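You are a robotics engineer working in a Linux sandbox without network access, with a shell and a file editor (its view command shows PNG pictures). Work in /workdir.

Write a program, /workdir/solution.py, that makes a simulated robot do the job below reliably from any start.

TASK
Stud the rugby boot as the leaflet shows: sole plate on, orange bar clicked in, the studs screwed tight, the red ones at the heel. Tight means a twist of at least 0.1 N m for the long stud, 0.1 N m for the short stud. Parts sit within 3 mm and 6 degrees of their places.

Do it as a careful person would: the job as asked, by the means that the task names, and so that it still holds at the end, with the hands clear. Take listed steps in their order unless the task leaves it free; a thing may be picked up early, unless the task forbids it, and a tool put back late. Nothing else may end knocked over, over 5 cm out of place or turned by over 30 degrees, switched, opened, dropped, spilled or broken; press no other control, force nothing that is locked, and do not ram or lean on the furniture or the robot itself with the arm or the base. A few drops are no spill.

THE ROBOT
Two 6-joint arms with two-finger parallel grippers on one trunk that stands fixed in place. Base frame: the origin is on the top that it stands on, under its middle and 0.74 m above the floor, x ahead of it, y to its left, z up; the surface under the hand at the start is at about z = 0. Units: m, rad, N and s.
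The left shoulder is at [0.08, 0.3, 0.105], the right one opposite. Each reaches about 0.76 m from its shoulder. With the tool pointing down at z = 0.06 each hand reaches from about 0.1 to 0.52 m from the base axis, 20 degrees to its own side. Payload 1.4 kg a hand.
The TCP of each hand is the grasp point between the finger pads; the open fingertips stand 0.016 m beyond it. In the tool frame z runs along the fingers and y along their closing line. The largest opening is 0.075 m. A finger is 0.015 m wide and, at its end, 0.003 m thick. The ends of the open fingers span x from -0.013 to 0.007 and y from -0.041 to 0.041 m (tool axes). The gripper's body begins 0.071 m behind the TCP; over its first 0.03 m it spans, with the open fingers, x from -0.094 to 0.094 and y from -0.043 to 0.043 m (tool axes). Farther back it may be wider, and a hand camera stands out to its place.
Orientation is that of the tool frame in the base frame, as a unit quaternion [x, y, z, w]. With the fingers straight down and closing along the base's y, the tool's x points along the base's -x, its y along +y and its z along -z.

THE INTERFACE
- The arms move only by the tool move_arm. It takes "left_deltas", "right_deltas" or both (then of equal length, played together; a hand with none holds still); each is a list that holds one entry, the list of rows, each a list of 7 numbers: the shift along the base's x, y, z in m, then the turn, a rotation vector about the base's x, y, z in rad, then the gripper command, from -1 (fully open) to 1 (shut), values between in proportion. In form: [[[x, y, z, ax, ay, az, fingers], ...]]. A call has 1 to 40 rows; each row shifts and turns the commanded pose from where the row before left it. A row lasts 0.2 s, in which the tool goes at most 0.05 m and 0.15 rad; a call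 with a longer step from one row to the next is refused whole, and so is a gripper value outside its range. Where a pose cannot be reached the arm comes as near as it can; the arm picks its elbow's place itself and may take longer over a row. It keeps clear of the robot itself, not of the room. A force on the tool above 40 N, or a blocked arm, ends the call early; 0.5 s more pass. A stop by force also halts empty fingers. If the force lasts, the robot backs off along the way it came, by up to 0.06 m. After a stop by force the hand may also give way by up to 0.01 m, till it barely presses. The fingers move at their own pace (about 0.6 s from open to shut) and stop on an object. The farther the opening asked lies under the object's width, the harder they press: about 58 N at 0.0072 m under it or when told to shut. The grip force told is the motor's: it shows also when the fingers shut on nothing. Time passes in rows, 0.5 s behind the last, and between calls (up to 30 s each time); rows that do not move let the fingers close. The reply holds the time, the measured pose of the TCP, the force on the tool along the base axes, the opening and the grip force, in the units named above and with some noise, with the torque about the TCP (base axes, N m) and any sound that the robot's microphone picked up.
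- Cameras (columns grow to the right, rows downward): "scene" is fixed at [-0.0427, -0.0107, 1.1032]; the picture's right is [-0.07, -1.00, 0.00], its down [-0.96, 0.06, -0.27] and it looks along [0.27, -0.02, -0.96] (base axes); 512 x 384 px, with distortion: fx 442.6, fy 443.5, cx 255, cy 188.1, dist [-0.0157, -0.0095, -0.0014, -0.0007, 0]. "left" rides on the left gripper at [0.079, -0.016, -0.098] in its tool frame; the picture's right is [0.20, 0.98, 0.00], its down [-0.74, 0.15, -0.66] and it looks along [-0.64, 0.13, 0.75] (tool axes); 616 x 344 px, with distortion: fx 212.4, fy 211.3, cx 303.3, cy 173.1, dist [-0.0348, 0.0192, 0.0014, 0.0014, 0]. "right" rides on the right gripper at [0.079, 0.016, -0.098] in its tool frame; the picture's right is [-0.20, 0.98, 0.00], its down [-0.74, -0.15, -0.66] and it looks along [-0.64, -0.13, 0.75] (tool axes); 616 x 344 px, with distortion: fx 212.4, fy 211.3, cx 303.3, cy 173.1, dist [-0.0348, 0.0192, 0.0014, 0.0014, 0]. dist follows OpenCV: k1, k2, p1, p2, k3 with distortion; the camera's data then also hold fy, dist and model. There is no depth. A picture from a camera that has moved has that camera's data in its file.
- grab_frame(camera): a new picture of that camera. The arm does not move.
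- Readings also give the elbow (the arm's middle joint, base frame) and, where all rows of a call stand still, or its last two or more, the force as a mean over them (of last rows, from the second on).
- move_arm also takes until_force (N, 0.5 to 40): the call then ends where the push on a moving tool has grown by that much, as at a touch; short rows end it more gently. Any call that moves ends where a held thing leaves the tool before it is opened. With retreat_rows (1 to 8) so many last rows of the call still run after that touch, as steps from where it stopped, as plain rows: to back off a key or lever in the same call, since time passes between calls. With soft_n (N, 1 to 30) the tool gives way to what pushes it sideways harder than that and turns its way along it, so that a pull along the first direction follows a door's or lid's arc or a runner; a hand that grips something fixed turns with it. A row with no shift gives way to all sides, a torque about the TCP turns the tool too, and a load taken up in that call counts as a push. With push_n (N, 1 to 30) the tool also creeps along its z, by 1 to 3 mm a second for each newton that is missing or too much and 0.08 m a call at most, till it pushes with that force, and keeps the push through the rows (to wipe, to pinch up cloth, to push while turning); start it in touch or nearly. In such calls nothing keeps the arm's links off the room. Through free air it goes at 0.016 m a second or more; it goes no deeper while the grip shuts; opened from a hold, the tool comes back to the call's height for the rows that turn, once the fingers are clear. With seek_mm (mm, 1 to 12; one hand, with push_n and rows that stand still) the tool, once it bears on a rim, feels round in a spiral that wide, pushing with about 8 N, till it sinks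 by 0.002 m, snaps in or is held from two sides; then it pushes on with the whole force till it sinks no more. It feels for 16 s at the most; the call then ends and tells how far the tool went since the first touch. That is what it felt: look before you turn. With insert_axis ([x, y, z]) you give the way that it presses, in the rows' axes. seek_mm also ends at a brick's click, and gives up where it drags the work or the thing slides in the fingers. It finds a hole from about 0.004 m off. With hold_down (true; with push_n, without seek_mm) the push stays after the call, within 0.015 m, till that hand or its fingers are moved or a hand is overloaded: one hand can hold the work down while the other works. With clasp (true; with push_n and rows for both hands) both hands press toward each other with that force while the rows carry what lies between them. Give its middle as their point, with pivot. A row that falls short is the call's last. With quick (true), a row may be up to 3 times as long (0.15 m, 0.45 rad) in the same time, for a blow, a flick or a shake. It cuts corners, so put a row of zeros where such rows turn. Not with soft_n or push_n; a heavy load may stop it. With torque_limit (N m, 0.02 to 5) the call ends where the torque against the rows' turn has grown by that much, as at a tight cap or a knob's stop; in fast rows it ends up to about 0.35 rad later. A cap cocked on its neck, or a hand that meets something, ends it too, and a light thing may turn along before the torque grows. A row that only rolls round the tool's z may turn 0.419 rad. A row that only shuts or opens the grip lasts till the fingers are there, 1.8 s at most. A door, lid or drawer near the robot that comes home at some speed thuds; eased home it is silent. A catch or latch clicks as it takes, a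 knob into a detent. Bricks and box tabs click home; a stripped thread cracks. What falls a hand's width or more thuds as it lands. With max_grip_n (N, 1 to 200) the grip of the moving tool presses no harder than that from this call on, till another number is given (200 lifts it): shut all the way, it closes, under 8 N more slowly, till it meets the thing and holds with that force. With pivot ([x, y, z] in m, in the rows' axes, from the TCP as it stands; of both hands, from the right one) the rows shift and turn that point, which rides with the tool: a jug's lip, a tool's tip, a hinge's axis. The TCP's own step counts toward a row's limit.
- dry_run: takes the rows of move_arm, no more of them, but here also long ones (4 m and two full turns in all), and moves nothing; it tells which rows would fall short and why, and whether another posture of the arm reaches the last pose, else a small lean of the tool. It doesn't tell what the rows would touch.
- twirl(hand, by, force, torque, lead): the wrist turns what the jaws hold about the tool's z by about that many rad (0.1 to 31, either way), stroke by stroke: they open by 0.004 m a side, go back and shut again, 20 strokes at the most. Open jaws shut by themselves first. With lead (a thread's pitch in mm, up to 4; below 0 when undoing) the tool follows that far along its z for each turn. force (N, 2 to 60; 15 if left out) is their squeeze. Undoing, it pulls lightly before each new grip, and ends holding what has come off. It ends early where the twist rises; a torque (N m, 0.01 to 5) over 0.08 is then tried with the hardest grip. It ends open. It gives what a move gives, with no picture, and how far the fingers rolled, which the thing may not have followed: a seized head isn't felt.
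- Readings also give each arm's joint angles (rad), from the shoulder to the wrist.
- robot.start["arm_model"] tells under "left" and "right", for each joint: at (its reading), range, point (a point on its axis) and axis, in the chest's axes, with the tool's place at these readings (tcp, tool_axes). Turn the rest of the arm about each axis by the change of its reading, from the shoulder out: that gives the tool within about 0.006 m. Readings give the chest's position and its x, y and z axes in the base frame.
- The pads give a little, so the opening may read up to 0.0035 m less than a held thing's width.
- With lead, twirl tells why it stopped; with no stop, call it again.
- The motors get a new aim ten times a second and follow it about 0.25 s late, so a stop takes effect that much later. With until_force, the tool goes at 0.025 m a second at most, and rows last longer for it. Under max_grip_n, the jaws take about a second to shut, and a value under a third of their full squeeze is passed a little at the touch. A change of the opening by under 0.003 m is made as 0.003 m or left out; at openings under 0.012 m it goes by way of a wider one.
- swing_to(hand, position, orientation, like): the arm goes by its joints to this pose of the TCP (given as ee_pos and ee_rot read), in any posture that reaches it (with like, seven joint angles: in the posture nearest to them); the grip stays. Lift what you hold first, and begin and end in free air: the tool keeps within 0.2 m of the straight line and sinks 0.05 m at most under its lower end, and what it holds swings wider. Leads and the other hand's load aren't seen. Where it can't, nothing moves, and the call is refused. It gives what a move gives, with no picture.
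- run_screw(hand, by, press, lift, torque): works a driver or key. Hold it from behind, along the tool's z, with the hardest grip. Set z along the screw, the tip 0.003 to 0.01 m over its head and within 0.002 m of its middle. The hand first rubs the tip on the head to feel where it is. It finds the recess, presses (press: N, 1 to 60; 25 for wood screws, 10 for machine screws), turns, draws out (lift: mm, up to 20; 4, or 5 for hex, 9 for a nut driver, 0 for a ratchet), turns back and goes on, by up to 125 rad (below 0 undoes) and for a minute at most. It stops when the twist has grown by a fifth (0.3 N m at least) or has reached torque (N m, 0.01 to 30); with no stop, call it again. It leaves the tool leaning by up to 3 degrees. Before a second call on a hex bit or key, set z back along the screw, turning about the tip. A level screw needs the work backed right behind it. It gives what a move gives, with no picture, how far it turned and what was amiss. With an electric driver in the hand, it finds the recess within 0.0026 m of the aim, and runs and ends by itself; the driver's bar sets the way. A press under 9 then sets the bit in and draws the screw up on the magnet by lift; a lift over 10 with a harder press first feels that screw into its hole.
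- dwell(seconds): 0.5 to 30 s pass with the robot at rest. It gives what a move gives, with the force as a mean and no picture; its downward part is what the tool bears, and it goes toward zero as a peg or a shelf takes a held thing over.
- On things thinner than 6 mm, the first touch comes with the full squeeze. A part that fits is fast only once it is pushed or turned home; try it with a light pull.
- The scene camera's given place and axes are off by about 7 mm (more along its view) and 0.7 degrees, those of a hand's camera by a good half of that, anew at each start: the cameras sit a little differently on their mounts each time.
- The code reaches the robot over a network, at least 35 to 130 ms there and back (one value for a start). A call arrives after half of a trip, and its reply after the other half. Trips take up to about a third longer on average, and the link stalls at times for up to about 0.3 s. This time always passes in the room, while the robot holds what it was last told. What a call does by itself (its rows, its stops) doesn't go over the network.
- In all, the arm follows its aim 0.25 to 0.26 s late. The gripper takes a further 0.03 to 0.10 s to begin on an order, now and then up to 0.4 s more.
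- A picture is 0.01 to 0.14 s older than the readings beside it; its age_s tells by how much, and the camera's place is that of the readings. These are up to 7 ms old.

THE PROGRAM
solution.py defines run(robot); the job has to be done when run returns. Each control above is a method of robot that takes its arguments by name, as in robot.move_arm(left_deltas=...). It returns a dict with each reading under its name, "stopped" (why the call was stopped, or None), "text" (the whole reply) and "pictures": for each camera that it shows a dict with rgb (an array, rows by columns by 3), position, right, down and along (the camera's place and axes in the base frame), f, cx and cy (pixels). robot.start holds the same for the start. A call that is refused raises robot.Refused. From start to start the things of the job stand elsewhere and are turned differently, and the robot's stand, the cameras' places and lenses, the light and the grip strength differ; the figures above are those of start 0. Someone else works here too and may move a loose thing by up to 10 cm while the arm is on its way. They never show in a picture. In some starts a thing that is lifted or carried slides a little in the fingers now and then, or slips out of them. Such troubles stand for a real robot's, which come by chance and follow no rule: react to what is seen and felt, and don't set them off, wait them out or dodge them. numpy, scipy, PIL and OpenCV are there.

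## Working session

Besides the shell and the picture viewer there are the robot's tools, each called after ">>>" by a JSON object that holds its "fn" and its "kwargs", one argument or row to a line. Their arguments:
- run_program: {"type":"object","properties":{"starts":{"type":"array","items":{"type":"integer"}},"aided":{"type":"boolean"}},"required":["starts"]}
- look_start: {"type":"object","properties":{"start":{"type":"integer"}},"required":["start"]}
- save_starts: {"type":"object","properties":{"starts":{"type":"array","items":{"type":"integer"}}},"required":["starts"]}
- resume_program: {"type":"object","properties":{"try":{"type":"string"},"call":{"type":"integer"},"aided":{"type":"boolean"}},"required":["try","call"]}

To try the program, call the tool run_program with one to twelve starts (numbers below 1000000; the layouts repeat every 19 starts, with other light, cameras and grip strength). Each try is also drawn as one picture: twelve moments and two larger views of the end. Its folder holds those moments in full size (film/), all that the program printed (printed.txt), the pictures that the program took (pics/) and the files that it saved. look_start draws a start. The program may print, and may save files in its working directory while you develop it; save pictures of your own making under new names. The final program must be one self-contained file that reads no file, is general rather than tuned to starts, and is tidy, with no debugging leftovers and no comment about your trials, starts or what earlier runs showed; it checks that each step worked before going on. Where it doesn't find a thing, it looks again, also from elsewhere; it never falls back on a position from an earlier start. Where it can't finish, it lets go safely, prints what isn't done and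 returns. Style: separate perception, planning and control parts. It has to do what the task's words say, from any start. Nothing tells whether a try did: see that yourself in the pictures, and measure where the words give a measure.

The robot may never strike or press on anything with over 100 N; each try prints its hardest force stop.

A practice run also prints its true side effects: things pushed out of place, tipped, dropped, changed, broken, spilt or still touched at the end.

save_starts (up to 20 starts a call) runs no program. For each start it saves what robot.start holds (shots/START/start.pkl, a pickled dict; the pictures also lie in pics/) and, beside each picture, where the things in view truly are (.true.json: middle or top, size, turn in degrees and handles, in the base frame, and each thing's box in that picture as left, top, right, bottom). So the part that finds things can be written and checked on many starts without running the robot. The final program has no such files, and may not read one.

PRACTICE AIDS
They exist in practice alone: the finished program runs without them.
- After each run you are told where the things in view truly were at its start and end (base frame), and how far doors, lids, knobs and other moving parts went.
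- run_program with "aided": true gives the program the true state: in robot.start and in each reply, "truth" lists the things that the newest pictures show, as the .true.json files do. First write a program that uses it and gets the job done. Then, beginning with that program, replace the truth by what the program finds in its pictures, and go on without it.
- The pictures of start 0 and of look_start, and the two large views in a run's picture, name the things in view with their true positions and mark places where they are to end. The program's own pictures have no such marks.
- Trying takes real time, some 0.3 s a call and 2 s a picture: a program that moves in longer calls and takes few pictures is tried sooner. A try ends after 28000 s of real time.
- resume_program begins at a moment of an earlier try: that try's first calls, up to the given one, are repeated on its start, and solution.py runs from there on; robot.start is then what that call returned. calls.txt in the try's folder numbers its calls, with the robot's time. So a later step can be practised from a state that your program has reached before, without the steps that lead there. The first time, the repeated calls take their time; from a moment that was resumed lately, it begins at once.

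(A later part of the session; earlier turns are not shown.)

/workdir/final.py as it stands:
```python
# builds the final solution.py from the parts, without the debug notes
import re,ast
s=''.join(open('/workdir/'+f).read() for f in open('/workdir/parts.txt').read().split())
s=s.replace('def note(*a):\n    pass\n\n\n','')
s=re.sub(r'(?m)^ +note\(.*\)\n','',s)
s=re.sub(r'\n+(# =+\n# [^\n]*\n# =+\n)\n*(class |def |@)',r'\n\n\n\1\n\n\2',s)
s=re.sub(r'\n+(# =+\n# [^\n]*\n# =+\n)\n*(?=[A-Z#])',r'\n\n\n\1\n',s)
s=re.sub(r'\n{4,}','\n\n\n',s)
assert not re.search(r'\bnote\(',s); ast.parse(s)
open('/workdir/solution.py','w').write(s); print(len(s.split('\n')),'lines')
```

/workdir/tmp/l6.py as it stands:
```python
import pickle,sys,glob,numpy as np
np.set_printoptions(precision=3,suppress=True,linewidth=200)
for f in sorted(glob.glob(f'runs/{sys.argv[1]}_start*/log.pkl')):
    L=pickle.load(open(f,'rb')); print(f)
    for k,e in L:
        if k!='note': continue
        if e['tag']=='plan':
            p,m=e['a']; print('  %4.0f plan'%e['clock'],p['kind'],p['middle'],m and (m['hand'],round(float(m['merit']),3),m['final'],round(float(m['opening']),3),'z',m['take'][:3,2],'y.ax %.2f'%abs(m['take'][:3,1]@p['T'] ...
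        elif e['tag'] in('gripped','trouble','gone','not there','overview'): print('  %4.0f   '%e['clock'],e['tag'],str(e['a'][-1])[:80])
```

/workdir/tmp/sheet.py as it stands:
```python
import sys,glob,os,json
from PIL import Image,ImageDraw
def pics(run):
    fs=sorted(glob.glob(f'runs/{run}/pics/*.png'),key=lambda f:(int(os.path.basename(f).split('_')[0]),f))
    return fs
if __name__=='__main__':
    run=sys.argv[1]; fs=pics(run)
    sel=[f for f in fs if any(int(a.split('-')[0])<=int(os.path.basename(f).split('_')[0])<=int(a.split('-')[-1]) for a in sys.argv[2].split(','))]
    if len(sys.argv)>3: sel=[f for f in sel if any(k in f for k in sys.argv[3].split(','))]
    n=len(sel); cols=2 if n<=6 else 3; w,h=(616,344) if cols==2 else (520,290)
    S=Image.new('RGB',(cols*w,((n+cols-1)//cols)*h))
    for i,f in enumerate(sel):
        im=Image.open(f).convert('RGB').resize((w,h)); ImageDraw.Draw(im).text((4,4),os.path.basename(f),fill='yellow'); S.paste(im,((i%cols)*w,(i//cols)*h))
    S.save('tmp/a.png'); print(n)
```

>>> {"fn": "run_program", "kwargs": {
  "starts": [1,20,39,210,7,26,235,45,2,230,17,12],
  "aided": true
}}

```text
start 1: the program ran to its end; ended at 179 s after 75 calls; force stops 0; side effects: none; picture: runs/069_start1/film.png
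truly, at the start (base frame, m): sole plate middle [0.278, 0.266, 0.015], turned -19.0 degrees; torsion bar middle [0.206, 0.14, 0.007], turned 169.0 degrees; long stud middle [0.354, -0.204, 0.022], turned -77.0 degrees; long stud middle [0.179, -0.407, 0.009], turned -18.0 degrees; short stud middle [0.114, -0.123, 0.009], turned 41.0 degrees; short stud middle [0.199, -0.309, 0.009], turned 114.0 degrees; short stud middle [0.365, -0.255, 0.02], turned -77.0 degrees; short stud middle [0.397, -0.384, 0.009], turned -26.0 degrees; stud holder middle [0.339, -0.261, 0.008], turned -77.0 degrees; sole plate rest middle [0.279, 0.269, 0.006], turned -19.0 degrees; leaflet middle [0.631, 0.027, 0.133], turned -78.0 degrees
truly, at the end (base frame, m): sole plate middle [0.366, 0.0, 0.14], turned -90.0 degrees; torsion bar middle [0.206, 0.14, 0.007], turned 169.0 degrees; long stud middle [0.354, -0.204, 0.022], turned -77.0 degrees; long stud middle [0.179, -0.407, 0.009], turned -18.0 degrees; short stud middle [0.114, -0.123, 0.009], turned 41.0 degrees; short stud middle [0.199, -0.309, 0.009], turned 114.0 degrees; short stud middle [0.365, -0.255, 0.02], turned -77.0 degrees; short stud middle [0.397, -0.384, 0.009], turned -26.0 degrees; stud holder middle [0.339, -0.261, 0.008], turned -77.0 degrees; sole plate rest middle [0.279, 0.269, 0.006], turned -19.0 degrees
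result None

start 20: the program ran to its end; ended at 200 s after 87 calls; force stops 0; side effects: none; picture: runs/069_start20/film.png
truly, at the start (base frame, m): sole plate middle [0.278, 0.266, 0.015], turned -19.0 degrees; torsion bar middle [0.206, 0.14, 0.007], turned 169.0 degrees; long stud middle [0.354, -0.204, 0.022], turned -77.0 degrees; long stud middle [0.179, -0.407, 0.009], turned -18.0 degrees; short stud middle [0.114, -0.123, 0.009], turned 41.0 degrees; short stud middle [0.365, -0.255, 0.02], turned -77.0 degrees; short stud middle [0.397, -0.384, 0.009], turned -26.0 degrees; stud holder middle [0.339, -0.261, 0.008], turned -77.0 degrees; sole plate rest middle [0.279, 0.269, 0.006], turned -19.0 degrees; leaflet middle [0.631, 0.027, 0.133], turned -78.0 degrees
truly, at the end (base frame, m): sole plate middle [0.366, 0.0, 0.14], turned -90.0 degrees; torsion bar middle [0.206, 0.14, 0.007], turned 169.0 degrees; long stud middle [0.354, -0.204, 0.022], turned -77.0 degrees; long stud middle [0.179, -0.407, 0.009], turned -18.0 degrees; short stud middle [0.114, -0.123, 0.009], turned 41.0 degrees; short stud middle [0.199, -0.309, 0.009], turned 114.0 degrees; short stud middle [0.365, -0.255, 0.02], turned -77.0 degrees; short stud middle [0.397, -0.384, 0.009], turned -26.0 degrees; stud holder middle [0.339, -0.261, 0.008], turned -77.0 degrees; sole plate rest middle [0.279, 0.269, 0.006], turned -19.0 degrees
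result None

start 39: the program ran to its end; ended at 181 s after 77 calls; force stops 0; side effects: none; picture: runs/069_start39/film.png
truly, at the start (base frame, m): sole plate middle [0.278, 0.266, 0.015], turned -19.0 degrees; torsion bar middle [0.206, 0.14, 0.007], turned 169.0 degrees; long stud middle [0.354, -0.204, 0.022], turned -77.0 degrees; long stud middle [0.179, -0.407, 0.009], turned -18.0 degrees; short stud middle [0.114, -0.123, 0.009], turned 41.0 degrees; short stud middle [0.199, -0.309, 0.009], turned 114.0 degrees; short stud middle [0.365, -0.255, 0.02], turned -77.0 degrees; short stud middle [0.397, -0.384, 0.009], turned -26.0 degrees; stud holder middle [0.339, -0.261, 0.008], turned -77.0 degrees; sole plate rest middle [0.279, 0.269, 0.006], turned -19.0 degrees; leaflet middle [0.631, 0.027, 0.133], turned -78.0 degrees
truly, at the end (base frame, m): sole plate middle [0.367, 0.0, 0.14], turned -90.0 degrees; torsion bar middle [0.206, 0.14, 0.007], turned 169.0 degrees; long stud middle [0.354, -0.204, 0.022], turned -77.0 degrees; long stud middle [0.179, -0.407, 0.009], turned -18.0 degrees; short stud middle [0.114, -0.123, 0.009], turned 41.0 degrees; short stud middle [0.199, -0.309, 0.009], turned 114.0 degrees; short stud middle [0.365, -0.255, 0.02], turned -77.0 degrees; short stud middle [0.397, -0.384, 0.009], turned -26.0 degrees; stud holder middle [0.339, -0.261, 0.008], turned -77.0 degrees; sole plate rest middle [0.279, 0.269, 0.006], turned -19.0 degrees
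result None

start 210: the program ran to its end; ended at 195 s after 87 calls; force stops 0; side effects: none; picture: runs/069_start210/film.png
truly, at the start (base frame, m): sole plate middle [0.278, 0.266, 0.015], turned -19.0 degrees; torsion bar middle [0.206, 0.14, 0.007], turned 169.0 degrees; long stud middle [0.354, -0.204, 0.022], turned -77.0 degrees; short stud middle [0.114, -0.123, 0.009], turned 41.0 degrees; short stud middle [0.199, -0.309, 0.009], turned 114.0 degrees; short stud middle [0.365, -0.255, 0.02], turned -77.0 degrees; short stud middle [0.397, -0.384, 0.009], turned -26.0 degrees; stud holder middle [0.339, -0.261, 0.008], turned -77.0 degrees; sole plate rest middle [0.279, 0.269, 0.006], turned -19.0 degrees; leaflet middle [0.631, 0.027, 0.133], turned -78.0 degrees
truly, at the end (base frame, m): sole plate middle [0.366, 0.0, 0.14], turned -90.0 degrees; torsion bar middle [0.206, 0.14, 0.007], turned 169.0 degrees; long stud middle [0.354, -0.204, 0.022], turned -77.0 degrees; long stud middle [0.179, -0.407, 0.009], turned -18.0 degrees; short stud middle [0.114, -0.123, 0.009], turned 41.0 degrees; short stud middle [0.199, -0.309, 0.009], turned 114.0 degrees; short stud middle [0.365, -0.255, 0.02], turned -77.0 degrees; short stud middle [0.397, -0.384, 0.009], turned -26.0 degrees; stud holder middle [0.339, -0.261, 0.008], turned -77.0 degrees; sole plate rest middle [0.279, 0.269, 0.006], turned -19.0 degrees
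result None

start 7: the program ran to its end; ended at 180 s after 78 calls; force stops 0; side effects: none; picture: runs/069_start7/film.png
truly, at the start (base frame, m): sole plate middle [0.512, 0.452, 0.015], turned -15.0 degrees; torsion bar middle [0.382, 0.372, 0.007], turned 158.0 degrees; long stud middle [0.168, -0.101, 0.009], turned 126.0 degrees; short stud middle [0.221, 0.143, 0.009], turned 73.0 degrees; short stud middle [0.167, 0.106, 0.009], turned -176.0 degrees; short stud middle [0.259, -0.049, 0.009], turned -148.0 degrees; short stud middle [0.156, -0.221, 0.009], turned -43.0 degrees; sole plate rest middle [0.513, 0.456, 0.006], turned -15.0 degrees; leaflet middle [0.551, -0.039, 0.133], turned -138.0 degrees; stud holder middle [0.169, 0.0, 0.008], turned -135.0 degrees
truly, at the end (base frame, m): sole plate middle [0.4, 0.165, 0.14], turned -135.0 degrees; torsion bar middle [0.382, 0.372, 0.007], turned 158.0 degrees; long stud middle [0.168, -0.101, 0.009], turned 126.0 degrees; short stud middle [0.221, 0.143, 0.009], turned 73.0 degrees; short stud middle [0.167, 0.106, 0.009], turned -176.0 degrees; short stud middle [0.259, -0.049, 0.009], turned -148.0 degrees; short stud middle [0.156, -0.221, 0.009], turned -43.0 degrees; sole plate rest middle [0.513, 0.456, 0.006], turned -15.0 degrees
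result None

start 26: the program ran to its end; ended at 172 s after 79 calls; force stops 0; side effects: none; picture: runs/069_start26/film.png
truly, at the start (base frame, m): sole plate middle [0.512, 0.452, 0.015], turned -15.0 degrees; torsion bar middle [0.382, 0.372, 0.007], turned 158.0 degrees; long stud middle [0.226, 0.018, 0.022], turned -135.0 degrees; long stud middle [0.168, -0.101, 0.009], turned 126.0 degrees; short stud middle [0.221, 0.143, 0.009], turned 73.0 degrees; short stud middle [0.167, 0.106, 0.009], turned -176.0 degrees; short stud middle [0.259, -0.049, 0.009], turned -148.0 degrees; short stud middle [0.156, -0.221, 0.009], turned -43.0 degrees; sole plate rest middle [0.513, 0.456, 0.006], turned -15.0 degrees; leaflet middle [0.551, -0.039, 0.133], turned -138.0 degrees; stud holder middle [0.169, 0.0, 0.008], turned -135.0 degrees
truly, at the end (base frame, m): sole plate middle [0.401, 0.165, 0.14], turned -135.0 degrees; torsion bar middle [0.382, 0.372, 0.007], turned 158.0 degrees; long stud middle [0.226, 0.018, 0.022], turned -135.0 degrees; long stud middle [0.168, -0.101, 0.009], turned 126.0 degrees; short stud middle [0.221, 0.143, 0.009], turned 73.0 degrees; short stud middle [0.167, 0.106, 0.009], turned -176.0 degrees; short stud middle [0.259, -0.049, 0.009], turned -148.0 degrees; short stud middle [0.156, -0.221, 0.009], turned -43.0 degrees; sole plate rest middle [0.513, 0.456, 0.006], turned -15.0 degrees
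result None

start 235: the program ran to its end; ended at 164 s after 73 calls; force stops 0; side effects: none; picture: runs/069_start235/film.png
truly, at the start (base frame, m): sole plate middle [0.512, 0.452, 0.015], turned -15.0 degrees; torsion bar middle [0.382, 0.372, 0.007], turned 158.0 degrees; long stud middle [0.226, 0.018, 0.022], turned -135.0 degrees; long stud middle [0.168, -0.101, 0.009], turned 126.0 degrees; short stud middle [0.221, 0.143, 0.009], turned 73.0 degrees; short stud middle [0.167, 0.106, 0.009], turned -176.0 degrees; short stud middle [0.259, -0.049, 0.009], turned -148.0 degrees; short stud middle [0.156, -0.221, 0.009], turned -43.0 degrees; sole plate rest middle [0.513, 0.456, 0.006], turned -15.0 degrees; leaflet middle [0.551, -0.039, 0.133], turned -138.0 degrees; stud holder middle [0.169, 0.0, 0.008], turned -135.0 degrees
truly, at the end (base frame, m): sole plate middle [0.401, 0.165, 0.14], turned -135.0 degrees; torsion bar middle [0.382, 0.372, 0.007], turned 158.0 degrees; long stud middle [0.226, 0.018, 0.022], turned -135.0 degrees; long stud middle [0.168, -0.101, 0.009], turned 126.0 degrees; short stud middle [0.221, 0.143, 0.009], turned 73.0 degrees; short stud middle [0.167, 0.106, 0.009], turned -176.0 degrees; short stud middle [0.259, -0.049, 0.009], turned -148.0 degrees; short stud middle [0.156, -0.221, 0.009], turned -43.0 degrees; sole plate rest middle [0.513, 0.456, 0.006], turned -15.0 degrees
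result None

start 45: the program ran to its end; ended at 165 s after 73 calls; force stops 0; side effects: none; picture: runs/069_start45/film.png
truly, at the start (base frame, m): sole plate middle [0.512, 0.452, 0.015], turned -15.0 degrees; torsion bar middle [0.382, 0.372, 0.007], turned 158.0 degrees; long stud middle [0.168, -0.101, 0.009], turned 126.0 degrees; short stud middle [0.221, 0.143, 0.009], turned 73.0 degrees; short stud middle [0.167, 0.106, 0.009], turned -176.0 degrees; short stud middle [0.259, -0.049, 0.009], turned -148.0 degrees; short stud middle [0.156, -0.221, 0.009], turned -43.0 degrees; sole plate rest middle [0.513, 0.456, 0.006], turned -15.0 degrees; leaflet middle [0.551, -0.039, 0.133], turned -138.0 degrees; stud holder middle [0.169, 0.0, 0.008], turned -135.0 degrees
truly, at the end (base frame, m): sole plate middle [0.401, 0.165, 0.14], turned -135.0 degrees; torsion bar middle [0.382, 0.372, 0.007], turned 158.0 degrees; long stud middle [0.168, -0.101, 0.009], turned 126.0 degrees; short stud middle [0.221, 0.143, 0.009], turned 73.0 degrees; short stud middle [0.167, 0.106, 0.009], turned -176.0 degrees; short stud middle [0.259, -0.049, 0.009], turned -148.0 degrees; short stud middle [0.156, -0.221, 0.009], turned -43.0 degrees; sole plate rest middle [0.514, 0.456, 0.006], turned -15.0 degrees
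result None

start 2: the program ran to its end; ended at 198 s after 86 calls; force stops 0; side effects: none; picture: runs/069_start2/film.png
truly, at the start (base frame, m): sole plate middle [0.735, -0.157, 0.015], turned -112.0 degrees; torsion bar middle [0.491, 0.121, 0.007], turned -107.0 degrees; long stud middle [0.287, -0.16, 0.009], turned 162.0 degrees; long stud middle [0.071, 0.113, 0.009], turned 52.0 degrees; short stud middle [0.265, 0.177, 0.009], turned 69.0 degrees; short stud middle [0.197, 0.115, 0.02], turned -153.0 degrees; short stud middle [0.225, -0.153, 0.009], turned -15.0 degrees; short stud middle [0.071, -0.045, 0.009], turned -123.0 degrees; leaflet middle [0.383, -0.396, 0.133], turned -179.0 degrees; stud holder middle [0.209, 0.091, 0.008], turned -153.0 degrees; sole plate rest middle [0.738, -0.158, 0.006], turned -112.0 degrees
truly, at the end (base frame, m): sole plate middle [0.4, -0.067, 0.14], turned -180.0 degrees; torsion bar middle [0.491, 0.121, 0.007], turned -107.0 degrees; long stud middle [0.287, -0.16, 0.009], turned 162.0 degrees; long stud middle [0.071, 0.113, 0.009], turned 52.0 degrees; short stud middle [0.265, 0.177, 0.009], turned 69.0 degrees; short stud middle [0.197, 0.115, 0.02], turned -153.0 degrees; short stud middle [0.225, -0.153, 0.009], turned -15.0 degrees; short stud middle [0.071, -0.045, 0.009], turned -123.0 degrees; leaflet middle [0.383, -0.396, 0.133], turned -179.0 degrees
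result None

start 230: the program ran to its end; ended at 196 s after 85 calls; force stops 0; side effects: none; picture: runs/069_start230/film.png
truly, at the start (base frame, m): sole plate middle [0.735, -0.157, 0.015], turned -112.0 degrees; torsion bar middle [0.491, 0.121, 0.007], turned -107.0 degrees; long stud middle [0.287, -0.16, 0.009], turned 162.0 degrees; long stud middle [0.071, 0.113, 0.009], turned 52.0 degrees; short stud middle [0.265, 0.177, 0.009], turned 69.0 degrees; short stud middle [0.197, 0.115, 0.02], turned -153.0 degrees; short stud middle [0.225, -0.153, 0.009], turned -15.0 degrees; leaflet middle [0.383, -0.396, 0.133], turned -179.0 degrees; stud holder middle [0.209, 0.091, 0.008], turned -153.0 degrees; sole plate rest middle [0.738, -0.158, 0.006], turned -112.0 degrees
truly, at the end (base frame, m): sole plate middle [0.4, -0.067, 0.14], turned -180.0 degrees; torsion bar middle [0.491, 0.121, 0.007], turned -107.0 degrees; long stud middle [0.287, -0.16, 0.009], turned 162.0 degrees; long stud middle [0.071, 0.113, 0.009], turned 52.0 degrees; short stud middle [0.197, 0.115, 0.02], turned -153.0 degrees; short stud middle [0.225, -0.153, 0.009], turned -15.0 degrees; leaflet middle [0.383, -0.396, 0.133], turned -179.0 degrees
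result None

start 17: the program ran to its end; ended at 172 s after 71 calls; force stops 0; side effects: none; picture: runs/069_start17/film.png
truly, at the start (base frame, m): sole plate middle [0.264, 0.414, 0.015], turned 14.0 degrees; torsion bar middle [0.076, 0.125, 0.007], turned -89.0 degrees; long stud middle [0.405, -0.099, 0.009], turned 89.0 degrees; long stud middle [0.13, -0.255, 0.009], turned -43.0 degrees; short stud middle [0.209, -0.097, 0.009], turned 50.0 degrees; short stud middle [0.309, -0.136, 0.009], turned -7.0 degrees; short stud middle [0.303, -0.272, 0.02], turned -90.0 degrees; short stud middle [0.303, -0.324, 0.02], turned -90.0 degrees; stud holder middle [0.275, -0.272, 0.008], turned -90.0 degrees; sole plate rest middle [0.263, 0.417, 0.006], turned 14.0 degrees; leaflet middle [0.604, 0.053, 0.133], turned -83.0 degrees
truly, at the end (base frame, m): sole plate middle [0.316, 0.05, 0.14], turned -90.0 degrees; long stud middle [0.405, -0.099, 0.009], turned 89.0 degrees; long stud middle [0.13, -0.255, 0.009], turned -43.0 degrees; short stud middle [0.209, -0.097, 0.009], turned 50.0 degrees; short stud middle [0.309, -0.136, 0.009], turned -7.0 degrees; short stud middle [0.303, -0.272, 0.02], turned -90.0 degrees; short stud middle [0.303, -0.324, 0.02], turned -90.0 degrees; sole plate rest middle [0.263, 0.417, 0.006], turned 14.0 degrees; stud holder middle [0.275, -0.272, 0.008], turned -90.0 degrees
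result None

start 12: the program ran to its end; ended at 190 s after 78 calls; force stops 0; side effects: none; picture: runs/069_start12/film.png
truly, at the start (base frame, m): sole plate middle [0.278, 0.281, 0.015], turned -20.0 degrees; torsion bar middle [0.291, 0.002, 0.007], turned 143.0 degrees; long stud middle [0.467, -0.267, 0.009], turned -88.0 degrees; long stud middle [0.306, -0.369, 0.009], turned 95.0 degrees; short stud middle [0.215, -0.154, 0.02], turned -73.0 degrees; short stud middle [0.363, -0.25, 0.009], turned 166.0 degrees; short stud middle [0.41, -0.28, 0.009], turned 134.0 degrees; short stud middle [0.465, -0.311, 0.009], turned 135.0 degrees; sole plate rest middle [0.279, 0.284, 0.006], turned -20.0 degrees; stud holder middle [0.256, -0.196, 0.008], turned -73.0 degrees; leaflet middle [0.656, -0.077, 0.133], turned -98.0 degrees
truly, at the end (base frame, m): sole plate middle [0.366, 0.0, 0.14], turned -90.0 degrees; torsion bar middle [0.291, 0.002, 0.007], turned 143.0 degrees; long stud middle [0.467, -0.267, 0.009], turned -88.0 degrees; long stud middle [0.306, -0.369, 0.009], turned 95.0 degrees; short stud middle [0.215, -0.154, 0.02], turned -73.0 degrees; short stud middle [0.363, -0.25, 0.009], turned 166.0 degrees; short stud middle [0.41, -0.28, 0.009], turned 134.0 degrees; short stud middle [0.465, -0.311, 0.009], turned 135.0 degrees; sole plate rest middle [0.279, 0.284, 0.006], turned -20.0 degrees; stud holder middle [0.256, -0.196, 0.008], turned -73.0 degrees
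result None
```

```bash
cd /workdir && python tmp/l6.py 069 | cut -c1-170
```

```text
runs/069_start1/log.pkl
    87 plan plate [0.288 0.265 0.017] ('left', 0.246, False, 0.025, 'z', array([-0.084,  0.029, -0.996]), 'y.ax 0.00')
   113    gripped 0.0158
   129 plan plate [0.18  0.067 0.005] ('right', 1.205, True, 0.025, 'z', array([-0.399,  0.309, -0.863]), 'y.ax 0.00')
   155    gripped 0.0144
runs/069_start12/log.pkl
    85 plan plate [0.284 0.281 0.017] ('left', 0.276, False, 0.025, 'z', array([-0., -0., -1.]), 'y.ax 0.00')
   117    gripped 0.0146
   134 plan plate [0.179 0.145 0.004] ('right', 1.214, True, 0.025, 'z', array([ 0.325,  0.377, -0.867]), 'y.ax 0.00')
   160    gripped 0.0141
runs/069_start17/log.pkl
    87 plan plate [0.268 0.416 0.017] ('left', 0.282, False, 0.025, 'z', array([ 0.   ,  0.002, -1.   ]), 'y.ax 0.00')
   117    gripped 0.0146
   130 plan plate [0.3   0.305 0.005] ('left', 0.963, True, 0.025, 'z', array([ 0.336,  0.058, -0.94 ]), 'y.ax 0.00')
   149    gripped 0.0143
runs/069_start2/log.pkl
    92 plan plate [ 0.733 -0.162  0.017] ('right', 0.099, False, 0.057, 'z', array([ 0.663, -0.253, -0.704]), 'y.ax 0.00')
   114    gripped 0.0464
   142 plan plate [0.361 0.147 0.004] ('right', 1.168, True, 0.025, 'z', array([-0.287,  0.496, -0.819]), 'y.ax 0.00')
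   167    gripped 0.0138
runs/069_start20/log.pkl
    86 plan plate [0.288 0.266 0.017] ('left', 0.262, False, 0.025, 'z', array([ 0.08 , -0.03 , -0.996]), 'y.ax 0.00')
   114    gripped 0.0144
   131 plan plate [0.18  0.064 0.005] ('right', 1.213, True, 0.025, 'z', array([-0.385,  0.316, -0.867]), 'y.ax 0.00')
   146    gone {'kind': 'plate', 'T': array([[ 0.77 ,  0.638, -0.   ,  0.18 ],
       [-0.638, 
   150 plan plate [ 0.182 -0.019  0.005] ('right', 1.19, True, 0.025, 'z', array([-0.381,  0.317, -0.869]), 'y.ax 0.00')
   168    gripped 0.0144
runs/069_start210/log.pkl
    84 plan plate [0.282 0.266 0.017] ('left', 0.249, False, 0.025, 'z', array([ 0.082, -0.024, -0.996]), 'y.ax 0.00')
   111    gripped 0.0144
   127 plan plate [0.139 0.045 0.004] ('right', 1.21, True, 0.025, 'z', array([-0.246,  0.436, -0.866]), 'y.ax 0.00')
   143    gone {'kind': 'plate', 'T': array([[ 0.487,  0.873,  0.003,  0.139],
       [-0.873, 
   146 plan plate [ 0.137 -0.009  0.006] ('right', 1.254, True, 0.025, 'z', array([-0.282,  0.497, -0.821]), 'y.ax 0.00')
   166    gripped 0.0141
runs/069_start230/log.pkl
    92 plan plate [ 0.734 -0.159  0.017] ('right', 0.131, False, 0.057, 'z', array([ 0.661, -0.249, -0.708]), 'y.ax 0.00')
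   109    gripped 0.0465
   125 plan plate [ 0.601 -0.155  0.005] ('right', 1.114, True, 0.025, 'z', array([ 0.221,  0.606, -0.764]), 'y.ax 0.00')
   135    gone {'kind': 'plate', 'T': array([[-0.347,  0.938,  0.003,  0.601],
       [-0.938, 
   140 plan plate [ 0.618 -0.067  0.005] ('right', 0.217, True, 0.025, 'z', array([ 0.261,  0.723, -0.64 ]), 'y.ax 0.00')
   168    gripped 0.014
runs/069_start235/log.pkl
    88 plan plate [0.509 0.454 0.017] ('left', 0.266, False, 0.025, 'z', array([ 0.41 , -0.109, -0.906]), 'y.ax 0.00')
   108    gripped 0.0133
   123 plan plate [0.281 0.406 0.005] ('left', 1.077, True, 0.025, 'z', array([ 0.097, -0.489, -0.867]), 'y.ax 0.00')
   142    gripped 0.014
runs/069_start26/log.pkl
    89 plan plate [0.511 0.453 0.017] ('left', 0.267, False, 0.025, 'z', array([ 0.408, -0.11 , -0.906]), 'y.ax 0.00')
   110    gripped 0.0137
   127 plan plate [0.279 0.408 0.005] ('left', 1.113, True, 0.025, 'z', array([ 0.101, -0.49 , -0.866]), 'y.ax 0.00')
   146    gripped 0.0141
runs/069_start39/log.pkl
    84 plan plate [0.286 0.266 0.017] ('left', 0.259, False, 0.025, 'z', array([ 0.08 , -0.025, -0.996]), 'y.ax 0.00')
   112    gripped 0.0144
   129 plan plate [0.161 0.043 0.005] ('right', 1.21, True, 0.025, 'z', array([-0.257,  0.429, -0.866]), 'y.ax 0.00')
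   154    gripped 0.0144
runs/069_start45/log.pkl
    89 plan plate [0.512 0.454 0.017] ('left', 0.268, False, 0.025, 'z', array([ 0.332, -0.085, -0.94 ]), 'y.ax 0.00')
   109    gripped 0.0139
   124 plan plate [0.28  0.409 0.005] ('left', 1.102, True, 0.025, 'z', array([ 0.106, -0.488, -0.867]), 'y.ax 0.00')
   140    gripped 0.0142
runs/069_start7/log.pkl
    91 plan plate [0.509 0.455 0.017] ('left', 0.266, False, 0.025, 'z', array([ 0.409, -0.11 , -0.906]), 'y.ax 0.00')
   112    gripped 0.0136
   128 plan plate [0.28  0.407 0.005] ('left', 1.051, True, 0.025, 'z', array([ 0.108, -0.49 , -0.865]), 'y.ax 0.00')
   148    gripped 0.0143
```

```bash
cd /workdir && python final.py && python tmp/lint.py; python -c "import solution" && diff tmp/sol_final4.py solution.py; cp solution.py tmp/sol_final5.py; grep -n "note(\|pickle\|open(\|truth" solution.py | grep -v "\.open(\|def open"
```

```text
2564 lines
unused def run
unused arg camera q
unused arg camera lag
unused arg seen_from eye
undefined set()
long []
1626c1626,1627
<             lying, outline = pose(PLATE_THICKNESS * Z), np.c_[PLATE_OUTLINE, np.zeros(len(PLATE_OUTLINE))]
---
>             rim, spine = np.c_[PLATE_OUTLINE, np.zeros(len(PLATE_OUTLINE))], np.outer(np.linspace(-0.11, 0.11, 8), X)
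>             lying, outline = pose(PLATE_THICKNESS * Z), np.r_[rim, spine]
```

```bash
cd /workdir && cmp solution.py tmp/sol_final5.py && echo "final build in place"
```

```text
final build in place
```

>>> {"fn": "run_program", "kwargs": {
  "starts": [245,246,247,248,249,250,251,252,253,254,255,256]
}}

```text
start 245: the program ran to its end; ended at 2656 s after 925 calls; force stops 0; side effects: none; picture: runs/070_start245/film.png
truly, at the start (base frame, m): sole plate middle [0.264, 0.414, 0.015], turned 14.0 degrees; torsion bar middle [0.076, 0.125, 0.007], turned -89.0 degrees; long stud middle [0.405, -0.099, 0.009], turned 89.0 degrees; long stud middle [0.13, -0.255, 0.009], turned -43.0 degrees; short stud middle [0.209, -0.097, 0.009], turned 50.0 degrees; short stud middle [0.309, -0.136, 0.009], turned -7.0 degrees; short stud middle [0.303, -0.272, 0.02], turned -90.0 degrees; short stud middle [0.303, -0.324, 0.02], turned -90.0 degrees; stud holder middle [0.275, -0.272, 0.008], turned -90.0 degrees; sole plate rest middle [0.263, 0.417, 0.006], turned 14.0 degrees; leaflet middle [0.604, 0.053, 0.133], turned -83.0 degrees
truly, at the end (base frame, m): sole plate middle [0.317, 0.05, 0.14], turned -90.0 degrees; torsion bar middle [0.319, 0.087, 0.145], turned -90.0 degrees; long stud middle [0.341, 0.155, 0.15], turned -180.0 degrees; long stud middle [0.298, 0.155, 0.15], turned 111.0 degrees; short stud middle [0.287, 0.013, 0.148], turned -144.0 degrees; short stud middle [0.347, 0.013, 0.148], turned -137.0 degrees; short stud middle [0.338, -0.047, 0.148], turned -108.0 degrees; short stud middle [0.288, -0.047, 0.148], turned -109.0 degrees; sole plate rest middle [0.263, 0.417, 0.006], turned 14.0 degrees;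 stud holder middle [0.275, -0.272, 0.008], turned -91.0 degrees
The boot is studded.

start 246: the program ran to its end; ended at 2581 s after 923 calls; force stops 0; side effects: none; picture: runs/070_start246/film.png
truly, at the start (base frame, m): sole plate middle [0.409, 0.369, 0.015], turned 5.0 degrees; torsion bar middle [0.33, 0.194, 0.007], turned -168.0 degrees; long stud middle [0.473, -0.185, 0.009], turned 47.0 degrees; long stud middle [0.339, -0.424, 0.009], turned 53.0 degrees; short stud middle [0.293, -0.228, 0.02], turned -90.0 degrees; short stud middle [0.089, -0.13, 0.009], turned -49.0 degrees; short stud middle [0.448, -0.316, 0.009], turned 58.0 degrees; short stud middle [0.44, -0.256, 0.009], turned -156.0 degrees; sole plate rest middle [0.409, 0.372, 0.006], turned 5.0 degrees; stud holder middle [0.32, -0.28, 0.008], turned -90.0 degrees; leaflet middle [0.644, -0.059, 0.133], turned -101.0 degrees
truly, at the end (base frame, m): sole plate middle [0.366, 0.0, 0.14], turned -90.0 degrees; torsion bar middle [0.369, 0.037, 0.145], turned -91.0 degrees; long stud middle [0.392, 0.105, 0.15], turned -157.0 degrees; long stud middle [0.349, 0.105, 0.15], turned -147.0 degrees; short stud middle [0.338, -0.097, 0.148], turned -8.0 degrees; short stud middle [0.337, -0.037, 0.148], turned -152.0 degrees; short stud middle [0.388, -0.097, 0.148], turned -166.0 degrees; short stud middle [0.397, -0.037, 0.148], turned -157.0 degrees; stud holder middle [0.319, -0.28, 0.008], turned -90.0 degrees; sole plate rest middle [0.409, 0.372, 0.006], turned 5.0 degrees
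The boot is studded.

start 247: the program ran to its end; ended at 2418 s after 834 calls; force stops 0; side effects: none; picture: runs/070_start247/film.png
truly, at the start (base frame, m): sole plate middle [0.509, 0.336, 0.015], turned -9.0 degrees; torsion bar middle [0.256, 0.108, 0.007], turned 61.0 degrees; long stud middle [0.43, -0.173, 0.009], turned 2.0 degrees; long stud middle [0.293, -0.332, 0.022], turned -90.0 degrees; short stud middle [0.152, -0.091, 0.009], turned -133.0 degrees; short stud middle [0.154, -0.168, 0.009], turned -71.0 degrees; short stud middle [0.428, -0.287, 0.009], turned 61.0 degrees; short stud middle [0.482, -0.372, 0.009], turned -43.0 degrees; stud holder middle [0.32, -0.28, 0.008], turned -90.0 degrees; sole plate rest middle [0.51, 0.34, 0.006], turned -9.0 degrees; leaflet middle [0.616, -0.069, 0.133], turned -104.0 degrees
truly, at the end (base frame, m): sole plate middle [0.366, 0.0, 0.14], turned -90.0 degrees; torsion bar middle [0.369, 0.037, 0.145], turned 90.0 degrees; long stud middle [0.391, 0.105, 0.15], turned -178.0 degrees; long stud middle [0.348, 0.105, 0.15], turned -79.0 degrees; short stud middle [0.397, -0.037, 0.148], turned -156.0 degrees; short stud middle [0.338, -0.097, 0.148], turned -132.0 degrees; short stud middle [0.388, -0.097, 0.148], turned -161.0 degrees; short stud middle [0.337, -0.037, 0.148], turned -152.0 degrees; stud holder middle [0.319, -0.281, 0.008], turned -90.0 degrees; sole plate rest middle [0.51, 0.34, 0.006], turned -9.0 degrees
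The boot is studded.

start 248: the program ran to its end; ended at 2413 s after 857 calls; force stops 0; side effects: none; picture: runs/070_start248/film.png
truly, at the start (base frame, m): sole plate middle [0.278, 0.266, 0.015], turned -19.0 degrees; torsion bar middle [0.206, 0.14, 0.007], turned 169.0 degrees; long stud middle [0.354, -0.204, 0.022], turned -77.0 degrees; short stud middle [0.114, -0.123, 0.009], turned 41.0 degrees; short stud middle [0.199, -0.309, 0.009], turned 114.0 degrees; short stud middle [0.365, -0.255, 0.02], turned -77.0 degrees; short stud middle [0.397, -0.384, 0.009], turned -26.0 degrees; stud holder middle [0.339, -0.261, 0.008], turned -77.0 degrees; sole plate rest middle [0.279, 0.269, 0.006], turned -19.0 degrees; leaflet middle [0.631, 0.027, 0.133], turned -78.0 degrees
truly, at the end (base frame, m): sole plate middle [0.367, 0.0, 0.14], turned -90.0 degrees; torsion bar middle [0.369, 0.037, 0.145], turned 91.0 degrees; long stud middle [0.348, 0.105, 0.15], turned -86.0 degrees; long stud middle [0.391, 0.105, 0.15], turned -113.0 degrees; short stud middle [0.397, -0.037, 0.148], turned -159.0 degrees; short stud middle [0.338, -0.097, 0.148], turned -157.0 degrees; short stud middle [0.388, -0.097, 0.148], turned -56.0 degrees; short stud middle [0.337, -0.037, 0.148], turned -146.0 degrees; stud holder middle [0.338, -0.261, 0.008], turned -77.0 degrees; sole plate rest middle [0.279, 0.269, 0.006], turned -19.0 degrees
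The boot is studded.

start 249: the program ran to its end; ended at 2688 s after 922 calls; force stops 0; side effects: none; picture: runs/070_start249/film.png
truly, at the start (base frame, m): sole plate middle [0.735, -0.157, 0.015], turned -112.0 degrees; torsion bar middle [0.491, 0.121, 0.007], turned -107.0 degrees; long stud middle [0.287, -0.16, 0.009], turned 162.0 degrees; long stud middle [0.071, 0.113, 0.009], turned 52.0 degrees; short stud middle [0.265, 0.177, 0.009], turned 69.0 degrees; short stud middle [0.197, 0.115, 0.02], turned -153.0 degrees; short stud middle [0.225, -0.153, 0.009], turned -15.0 degrees; leaflet middle [0.383, -0.396, 0.133], turned -179.0 degrees; stud holder middle [0.209, 0.091, 0.008], turned -153.0 degrees; sole plate rest middle [0.738, -0.158, 0.006], turned -112.0 degrees
truly, at the end (base frame, m): sole plate middle [0.4, -0.067, 0.14], turned -180.0 degrees; torsion bar middle [0.437, -0.069, 0.145], turned 0.0 degrees; long stud middle [0.505, -0.091, 0.15], turned -86.0 degrees; long stud middle [0.505, -0.048, 0.15], turned 73.0 degrees; short stud middle [0.363, -0.037, 0.148], turned 80.0 degrees; short stud middle [0.303, -0.088, 0.148], turned -166.0 degrees; short stud middle [0.363, -0.097, 0.148], turned -143.0 degrees; short stud middle [0.303, -0.038, 0.148], turned 180.0 degrees; leaflet middle [0.383, -0.396, 0.133], turned -179.0 degrees
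The boot is studded.

start 250: the program ran to its end; ended at 2403 s after 843 calls; force stops 0; side effects: none; picture: runs/070_start250/film.png
truly, at the start (base frame, m): sole plate middle [0.325, 0.363, 0.015], turned -4.0 degrees; long stud middle [0.41, -0.227, 0.022], turned -98.0 degrees; long stud middle [0.223, -0.198, 0.009], turned 78.0 degrees; short stud middle [0.224, -0.136, 0.009], turned -124.0 degrees; short stud middle [0.402, -0.279, 0.02], turned -98.0 degrees; short stud middle [0.394, -0.33, 0.02], turned -98.0 degrees; stud holder middle [0.375, -0.275, 0.008], turned -98.0 degrees; sole plate rest middle [0.325, 0.366, 0.006], turned -4.0 degrees; leaflet middle [0.674, 0.044, 0.133], turned -93.0 degrees
truly, at the end (base frame, m): sole plate middle [0.367, 0.05, 0.14], turned -90.0 degrees; torsion bar middle [0.369, 0.087, 0.145], turned 91.0 degrees; long stud middle [0.348, 0.155, 0.15], turned -41.0 degrees; long stud middle [0.392, 0.155, 0.15], turned 148.0 degrees; short stud middle [0.397, 0.013, 0.148], turned -177.0 degrees; short stud middle [0.388, -0.047, 0.148], turned -155.0 degrees; short stud middle [0.337, 0.013, 0.148], turned -34.0 degrees; short stud middle [0.338, -0.047, 0.148], turned 15.0 degrees; sole plate rest middle [0.325, 0.366, 0.006], turned -4.0 degrees; stud holder middle [0.376, -0.28, 0.008], turned -100.0 degrees
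The boot is studded.

start 251: the program ran to its end; ended at 2368 s after 835 calls; force stops 1, the hardest at 40 N; side effects: none; picture: runs/070_start251/film.png
truly, at the start (base frame, m): sole plate middle [0.294, 0.353, 0.015], turned 16.0 degrees; torsion bar middle [0.201, 0.112, 0.007], turned 24.0 degrees; long stud middle [0.347, -0.228, 0.022], turned -90.0 degrees; long stud middle [0.41, -0.414, 0.009], turned 54.0 degrees; short stud middle [0.25, -0.149, 0.009], turned 37.0 degrees; short stud middle [0.14, -0.212, 0.009], turned 21.0 degrees; short stud middle [0.456, -0.229, 0.009], turned 16.0 degrees; short stud middle [0.459, -0.348, 0.009], turned -174.0 degrees; stud holder middle [0.32, -0.28, 0.008], turned -90.0 degrees; sole plate rest middle [0.293, 0.357, 0.006], turned 16.0 degrees; leaflet middle [0.619, -0.067, 0.133], turned -82.0 degrees
truly, at the end (base frame, m): sole plate middle [0.367, 0.0, 0.14], turned -90.0 degrees; torsion bar middle [0.369, 0.037, 0.145], turned -89.0 degrees; long stud middle [0.348, 0.105, 0.15], turned -36.0 degrees; long stud middle [0.391, 0.105, 0.15], turned -111.0 degrees; short stud middle [0.388, -0.097, 0.148], turned -166.0 degrees; short stud middle [0.338, -0.097, 0.148], turned -157.0 degrees; short stud middle [0.337, -0.037, 0.148], turned -145.0 degrees; short stud middle [0.397, -0.037, 0.148], turned -164.0 degrees; sole plate rest middle [0.293, 0.357, 0.006], turned 16.0 degrees; stud holder middle [0.319, -0.28, 0.008], turned -90.0 degrees
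The boot is studded.

start 252: the program ran to its end; ended at 2595 s after 888 calls; force stops 0; side effects: none; picture: runs/070_start252/film.png
truly, at the start (base frame, m): sole plate middle [0.411, 0.406, 0.015], turned -26.0 degrees; torsion bar middle [0.279, 0.244, 0.007], turned -178.0 degrees; long stud middle [0.343, -0.141, 0.009], turned 94.0 degrees; long stud middle [0.13, -0.232, 0.009], turned 115.0 degrees; short stud middle [0.206, -0.162, 0.02], turned -116.0 degrees; short stud middle [0.183, -0.208, 0.02], turned -116.0 degrees; short stud middle [0.394, -0.296, 0.009], turned 180.0 degrees; short stud middle [0.439, -0.31, 0.009], turned 39.0 degrees; sole plate rest middle [0.413, 0.41, 0.006], turned -26.0 degrees; stud holder middle [0.207, -0.22, 0.008], turned -116.0 degrees; leaflet middle [0.555, -0.02, 0.133], turned -101.0 degrees
truly, at the end (base frame, m): sole plate middle [0.316, 0.05, 0.14], turned -90.0 degrees; torsion bar middle [0.319, 0.087, 0.145], turned -90.0 degrees; long stud middle [0.341, 0.155, 0.15], turned 172.0 degrees; long stud middle [0.299, 0.155, 0.15], turned -111.0 degrees; short stud middle [0.287, 0.013, 0.148], turned -86.0 degrees; short stud middle [0.338, -0.047, 0.148], turned -78.0 degrees; short stud middle [0.347, 0.013, 0.148], turned -139.0 degrees; short stud middle [0.288, -0.047, 0.148], turned 178.0 degrees; sole plate rest middle [0.413, 0.409, 0.006], turned -26.0 degrees; stud holder middle [0.228, -0.235, 0.008], turned -118.0 degrees
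The boot is studded.

start 253: the program ran to its end; ended at 2606 s after 921 calls; force stops 0; side effects: none; picture: runs/070_start253/film.png
truly, at the start (base frame, m): sole plate middle [0.347, 0.271, 0.015], turned 0.0 degrees; torsion bar middle [0.291, 0.182, 0.007], turned -26.0 degrees; long stud middle [0.347, -0.228, 0.022], turned -90.0 degrees; long stud middle [0.146, -0.289, 0.009], turned -117.0 degrees; short stud middle [0.248, -0.106, 0.009], turned -77.0 degrees; short stud middle [0.157, -0.342, 0.009], turned -36.0 degrees; short stud middle [0.439, -0.242, 0.009], turned 122.0 degrees; short stud middle [0.473, -0.424, 0.009], turned -108.0 degrees; sole plate rest middle [0.347, 0.274, 0.006], turned 0.0 degrees; stud holder middle [0.32, -0.28, 0.008], turned -90.0 degrees; leaflet middle [0.717, -0.013, 0.133], turned -84.0 degrees
truly, at the end (base frame, m): sole plate middle [0.367, 0.0, 0.14], turned -90.0 degrees; torsion bar middle [0.369, 0.037, 0.145], turned -89.0 degrees; long stud middle [0.391, 0.105, 0.15], turned -44.0 degrees; long stud middle [0.348, 0.105, 0.15], turned -144.0 degrees; short stud middle [0.337, -0.037, 0.148], turned -149.0 degrees; short stud middle [0.388, -0.097, 0.148], turned -161.0 degrees; short stud middle [0.397, -0.037, 0.148], turned -153.0 degrees; short stud middle [0.338, -0.097, 0.148], turned -157.0 degrees; stud holder middle [0.319, -0.28, 0.008], turned -90.0 degrees; sole plate rest middle [0.347, 0.274, 0.006], turned 0.0 degrees
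The boot is studded.

start 254: the program ran to its end; ended at 2369 s after 817 calls; force stops 0; side effects: none; picture: runs/070_start254/film.png
truly, at the start (base frame, m): sole plate middle [0.512, 0.452, 0.015], turned -15.0 degrees; torsion bar middle [0.382, 0.372, 0.007], turned 158.0 degrees; long stud middle [0.226, 0.018, 0.022], turned -135.0 degrees; long stud middle [0.168, -0.101, 0.009], turned 126.0 degrees; short stud middle [0.221, 0.143, 0.009], turned 73.0 degrees; short stud middle [0.167, 0.106, 0.009], turned -176.0 degrees; short stud middle [0.259, -0.049, 0.009], turned -148.0 degrees; short stud middle [0.156, -0.221, 0.009], turned -43.0 degrees; sole plate rest middle [0.513, 0.456, 0.006], turned -15.0 degrees; leaflet middle [0.551, -0.039, 0.133], turned -138.0 degrees; stud holder middle [0.169, 0.0, 0.008], turned -135.0 degrees
truly, at the end (base frame, m): sole plate middle [0.4, 0.165, 0.14], turned -135.0 degrees; torsion bar middle [0.428, 0.19, 0.145], turned -134.0 degrees; long stud middle [0.462, 0.252, 0.15], turned -144.0 degrees; long stud middle [0.493, 0.222, 0.15], turned 147.0 degrees; short stud middle [0.348, 0.082, 0.148], turned 175.0 degrees; short stud middle [0.354, 0.16, 0.148], turned 175.0 degrees; short stud middle [0.396, 0.117, 0.148], turned 135.0 degrees; short stud middle [0.312, 0.117, 0.148], turned -139.0 degrees; sole plate rest middle [0.513, 0.456, 0.006], turned -15.0 degrees
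The boot is studded.

start 255: the program ran to its end; ended at 2463 s after 909 calls; force stops 0; side effects: none; picture: runs/070_start255/film.png
truly, at the start (base frame, m): sole plate middle [0.298, 0.267, 0.015], turned 1.0 degrees; torsion bar middle [0.218, 0.02, 0.007], turned 64.0 degrees; long stud middle [0.35, -0.223, 0.009], turned -33.0 degrees; long stud middle [0.241, -0.47, 0.009], turned 0.0 degrees; short stud middle [0.185, -0.107, 0.009], turned -77.0 degrees; short stud middle [0.221, -0.182, 0.009], turned -65.0 degrees; short stud middle [0.427, -0.338, 0.009], turned -63.0 degrees; short stud middle [0.315, -0.465, 0.009], turned 19.0 degrees; stud holder middle [0.27, -0.33, 0.008], turned -90.0 degrees; sole plate rest middle [0.298, 0.27, 0.006], turned 1.0 degrees; leaflet middle [0.55, -0.066, 0.133], turned -111.0 degrees
truly, at the end (base frame, m): sole plate middle [0.316, -0.05, 0.14], turned -90.0 degrees; torsion bar middle [0.319, -0.013, 0.145], turned 90.0 degrees; long stud middle [0.342, 0.055, 0.15], turned -148.0 degrees; long stud middle [0.299, 0.055, 0.15], turned -138.0 degrees; short stud middle [0.338, -0.147, 0.148], turned -162.0 degrees; short stud middle [0.347, -0.087, 0.148], turned -159.0 degrees; short stud middle [0.287, -0.087, 0.148], turned -113.0 degrees; short stud middle [0.288, -0.147, 0.148], turned -170.0 degrees; stud holder middle [0.27, -0.33, 0.008], turned -90.0 degrees; sole plate rest middle [0.298, 0.27, 0.006], turned 1.0 degrees
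The boot is studded.

start 256: the program ran to its end; ended at 2322 s after 814 calls; force stops 0; side effects: none; picture: runs/070_start256/film.png
truly, at the start (base frame, m): sole plate middle [0.291, 0.404, 0.015], turned -7.0 degrees; torsion bar middle [0.319, 0.226, 0.007], turned 96.0 degrees; long stud middle [0.541, -0.187, 0.009], turned -54.0 degrees; long stud middle [0.205, -0.254, 0.009], turned 99.0 degrees; short stud middle [0.227, -0.069, 0.009], turned -124.0 degrees; short stud middle [0.293, -0.23, 0.02], turned -90.0 degrees; short stud middle [0.347, -0.23, 0.02], turned -90.0 degrees; short stud middle [0.452, -0.301, 0.009], turned 2.0 degrees; stud holder middle [0.32, -0.23, 0.008], turned -90.0 degrees; sole plate rest middle [0.291, 0.407, 0.006], turned -7.0 degrees; leaflet middle [0.728, 0.129, 0.133], turned -92.0 degrees
truly, at the end (base frame, m): sole plate middle [0.366, 0.05, 0.14], turned -90.0 degrees; torsion bar middle [0.369, 0.087, 0.145], turned 90.0 degrees; long stud middle [0.391, 0.155, 0.15], turned 175.0 degrees; long stud middle [0.348, 0.155, 0.15], turned -140.0 degrees; short stud middle [0.388, -0.047, 0.148], turned -159.0 degrees; short stud middle [0.338, -0.047, 0.148], turned 0.0 degrees; short stud middle [0.337, 0.013, 0.148], turned -110.0 degrees; short stud middle [0.397, 0.013, 0.148], turned -151.0 degrees; sole plate rest middle [0.291, 0.407, 0.006], turned -6.0 degrees; stud holder middle [0.32, -0.231, 0.008], turned -90.0 degrees
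The boot is studded.
```

```bash
cd /workdir && cat tmp/tl.py; python tmp/tl.py $(ls runs | grep ^070_ | tr '\n' ',' | sed 's/,$//') | cut -c1-260 | head -150
```

```text
import sys; sys.path.insert(0,'tmp')
from sheet import *
for run in sys.argv[1].split(','):
    fs=pics(run)[3:]
    C=[l.split() for l in open(f'runs/{run}/calls.txt')]
    g=[l for l in C if l[3]=='grab_frame']; out=[]; prev=0
    other=[f'{l[0]}:{l[3]}' for l in C if l[3] not in('grab_frame','move_arm')]
    for l,f in zip(g,fs):
        n=int(l[0])-prev-1; prev=int(l[0]); b=os.path.basename(f)[:-4]
        out.append((f'({n}) ' if n>3 else '')+b.split('_')[0]+b.split('_')[1][0].upper())
    print(run,other,' '.join(out[13:]))
070_start245 [] 042L 046L (11) 060L 063L 065L 069L (7) 078L (11) 092L 094L 098L (10) 110L 113L 118R (6) 126R 128R (19) 150R 153R (10) 165R 168R 173L (6) 180L 182L (13) 198L (78) 287R 291R (12) 304L 308S 310L 312L 314L 316L 319R 321R 323R 326R 329R (4) 334L (14
070_start246 [] 043L 046L 050L (7) 060L (10) 073L 076L 080L (9) 091L 093L (4) 100R (6) 108R 110R (26) 140R (5) 147L 149L 152L (4) 158R (10) 170R 172R (18) 192R 196R (10) 208R 210R 215L (6) 222L 224L (16) 243L (88) 342R 345R (6) 352R 355R (18) 374R (91) 473R 47
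070_start247 [] 042L 045L 049L (7) 059L (10) 072L 074L 080R (6) 088R 090R (17) 111R 114R (10) 127R 129R 134L (10) 146L 149L 152L (6) 160L 162L (12) 177L (78) 267R 271R (11) 283R 285R (14) 301R (81) 390R 393R (11) 406R 408R 411R (6) 418R 420R (14) 436R (81) 523
070_start248 [] 042L 046L (12) 062L 065L 069R 072R (12) 087R (10) 099R 102R 107L (6) 115L 117L (17) 138R 141R (7) 150R 152R (25) 181R (93) 288R 291R (11) 303R 305R (13) 320R (85) 413R 416R (6) 423R 425R (18) 445R (81) 531R 535R (10) 546R 548R 551R (7) 559R 561
070_start249 [] 045R 049R (15) 068R 071R 073R 077R (12) 092R (10) 104R 108L 112L (12) 126L 128L 132R (7) 141R 143R (19) 165R 170L 173L 176R 180R (11) 193R 195R 199R (6) 206R 208R (13) 223R (81) 316S 318L 320L 322L 324L 327R 329R 331R 334R 337L 340L (10) 352L 3
070_start250 [] 042L 045L 049L (6) 057L (11) 072L 075L 079L (6) 087L 089L (17) 110R 115L (10) 128L 130L 134L (6) 142L 144L (14) 160L (80) 254R 259L (8) 268L 270L (57) 330L (79) 417L 420L (11) 433L 435L 438L (6) 445L 447L (12) 461L (82) 548R 551R (6) 559R 561R 
070_start251 [] 042L 045L 049L (6) 057L (10) 070L 073L 076L (7) 086L 088L (20) 112R 116R (6) 124R 126R (13) 141R (48) 199L (56) 263R 268L (7) 276L 278L (12) 292L (81) 381R 384R (11) 396R 398R 401R 403R (7) 412R 414R (18) 433R (88) 527R 530R (10) 541R 544R 547R
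070_start252 [] 042L 045L 049L (6) 058L (10) 071L 074L 078L (11) 092L 094L 098L (6) 106L 108L (19) 131R 135R (10) 147R 149R 154L (6) 162L 164L (13) 179L (82) 274R (4) 280L (6) 287S 289L 291L 293L 295L 298R 300R 302R 305R 308R 311R (12) 325R 327R 330R (6) 337R 
070_start253 [] 042L 045L 049L (8) 060L (10) 073L 076L 080L (6) 088L 090L (17) 111R (4) 117R 122L (6) 130L 133L (16) 151L 153L (14) 170L (93) 278R 281R (11) 293R 296R 299R (7) 307R 309R (13) 324R (148) 482R 486R (12) 499R 501R 504R (7) 512R 514R (14) 530R (89)
070_start254 [] 042L 046L (11) 060L 063L 065L 069L (9) 081L (11) 094L 097L 100L (6) 108L 110L (16) 130L 133L (10) 146L 148L 152L (7) 161L 163L (12) 177L (81) 271L 275L (10) 286L 288L (14) 304L (83) 395L 398L (5) 404L 406L (14) 422L (83) 511L 514L (11) 526L 528
070_start255 [] 042L 045L 049L (7) 059L (6) 067L 070L (4) 077R (6) 085R 087R (14) 105R 108R (10) 121R 123R 126R (5) 134R 136R (12) 150R 152R (33) 189R 191R (16) 210R (4) 216R 219R (7) 228R 230R (11) 243R (80) 334S 336L 338L 340L 342L 345R 347R 349R 352R 355R 3
070_start256 [] 042L 045L 049L (7) 059L (8) 069L 072L 076L (6) 084L 086L (14) 104R 107R (13) 123R 125R 129L (6) 137L 139L (14) 156L (78) 248R 251R (8) 261R 263R (13) 277R (85) 371R 374R (6) 382R 384R (31) 416R (99) 522R 525R (7) 533R 535R (13) 550R (77) 631R 6
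```

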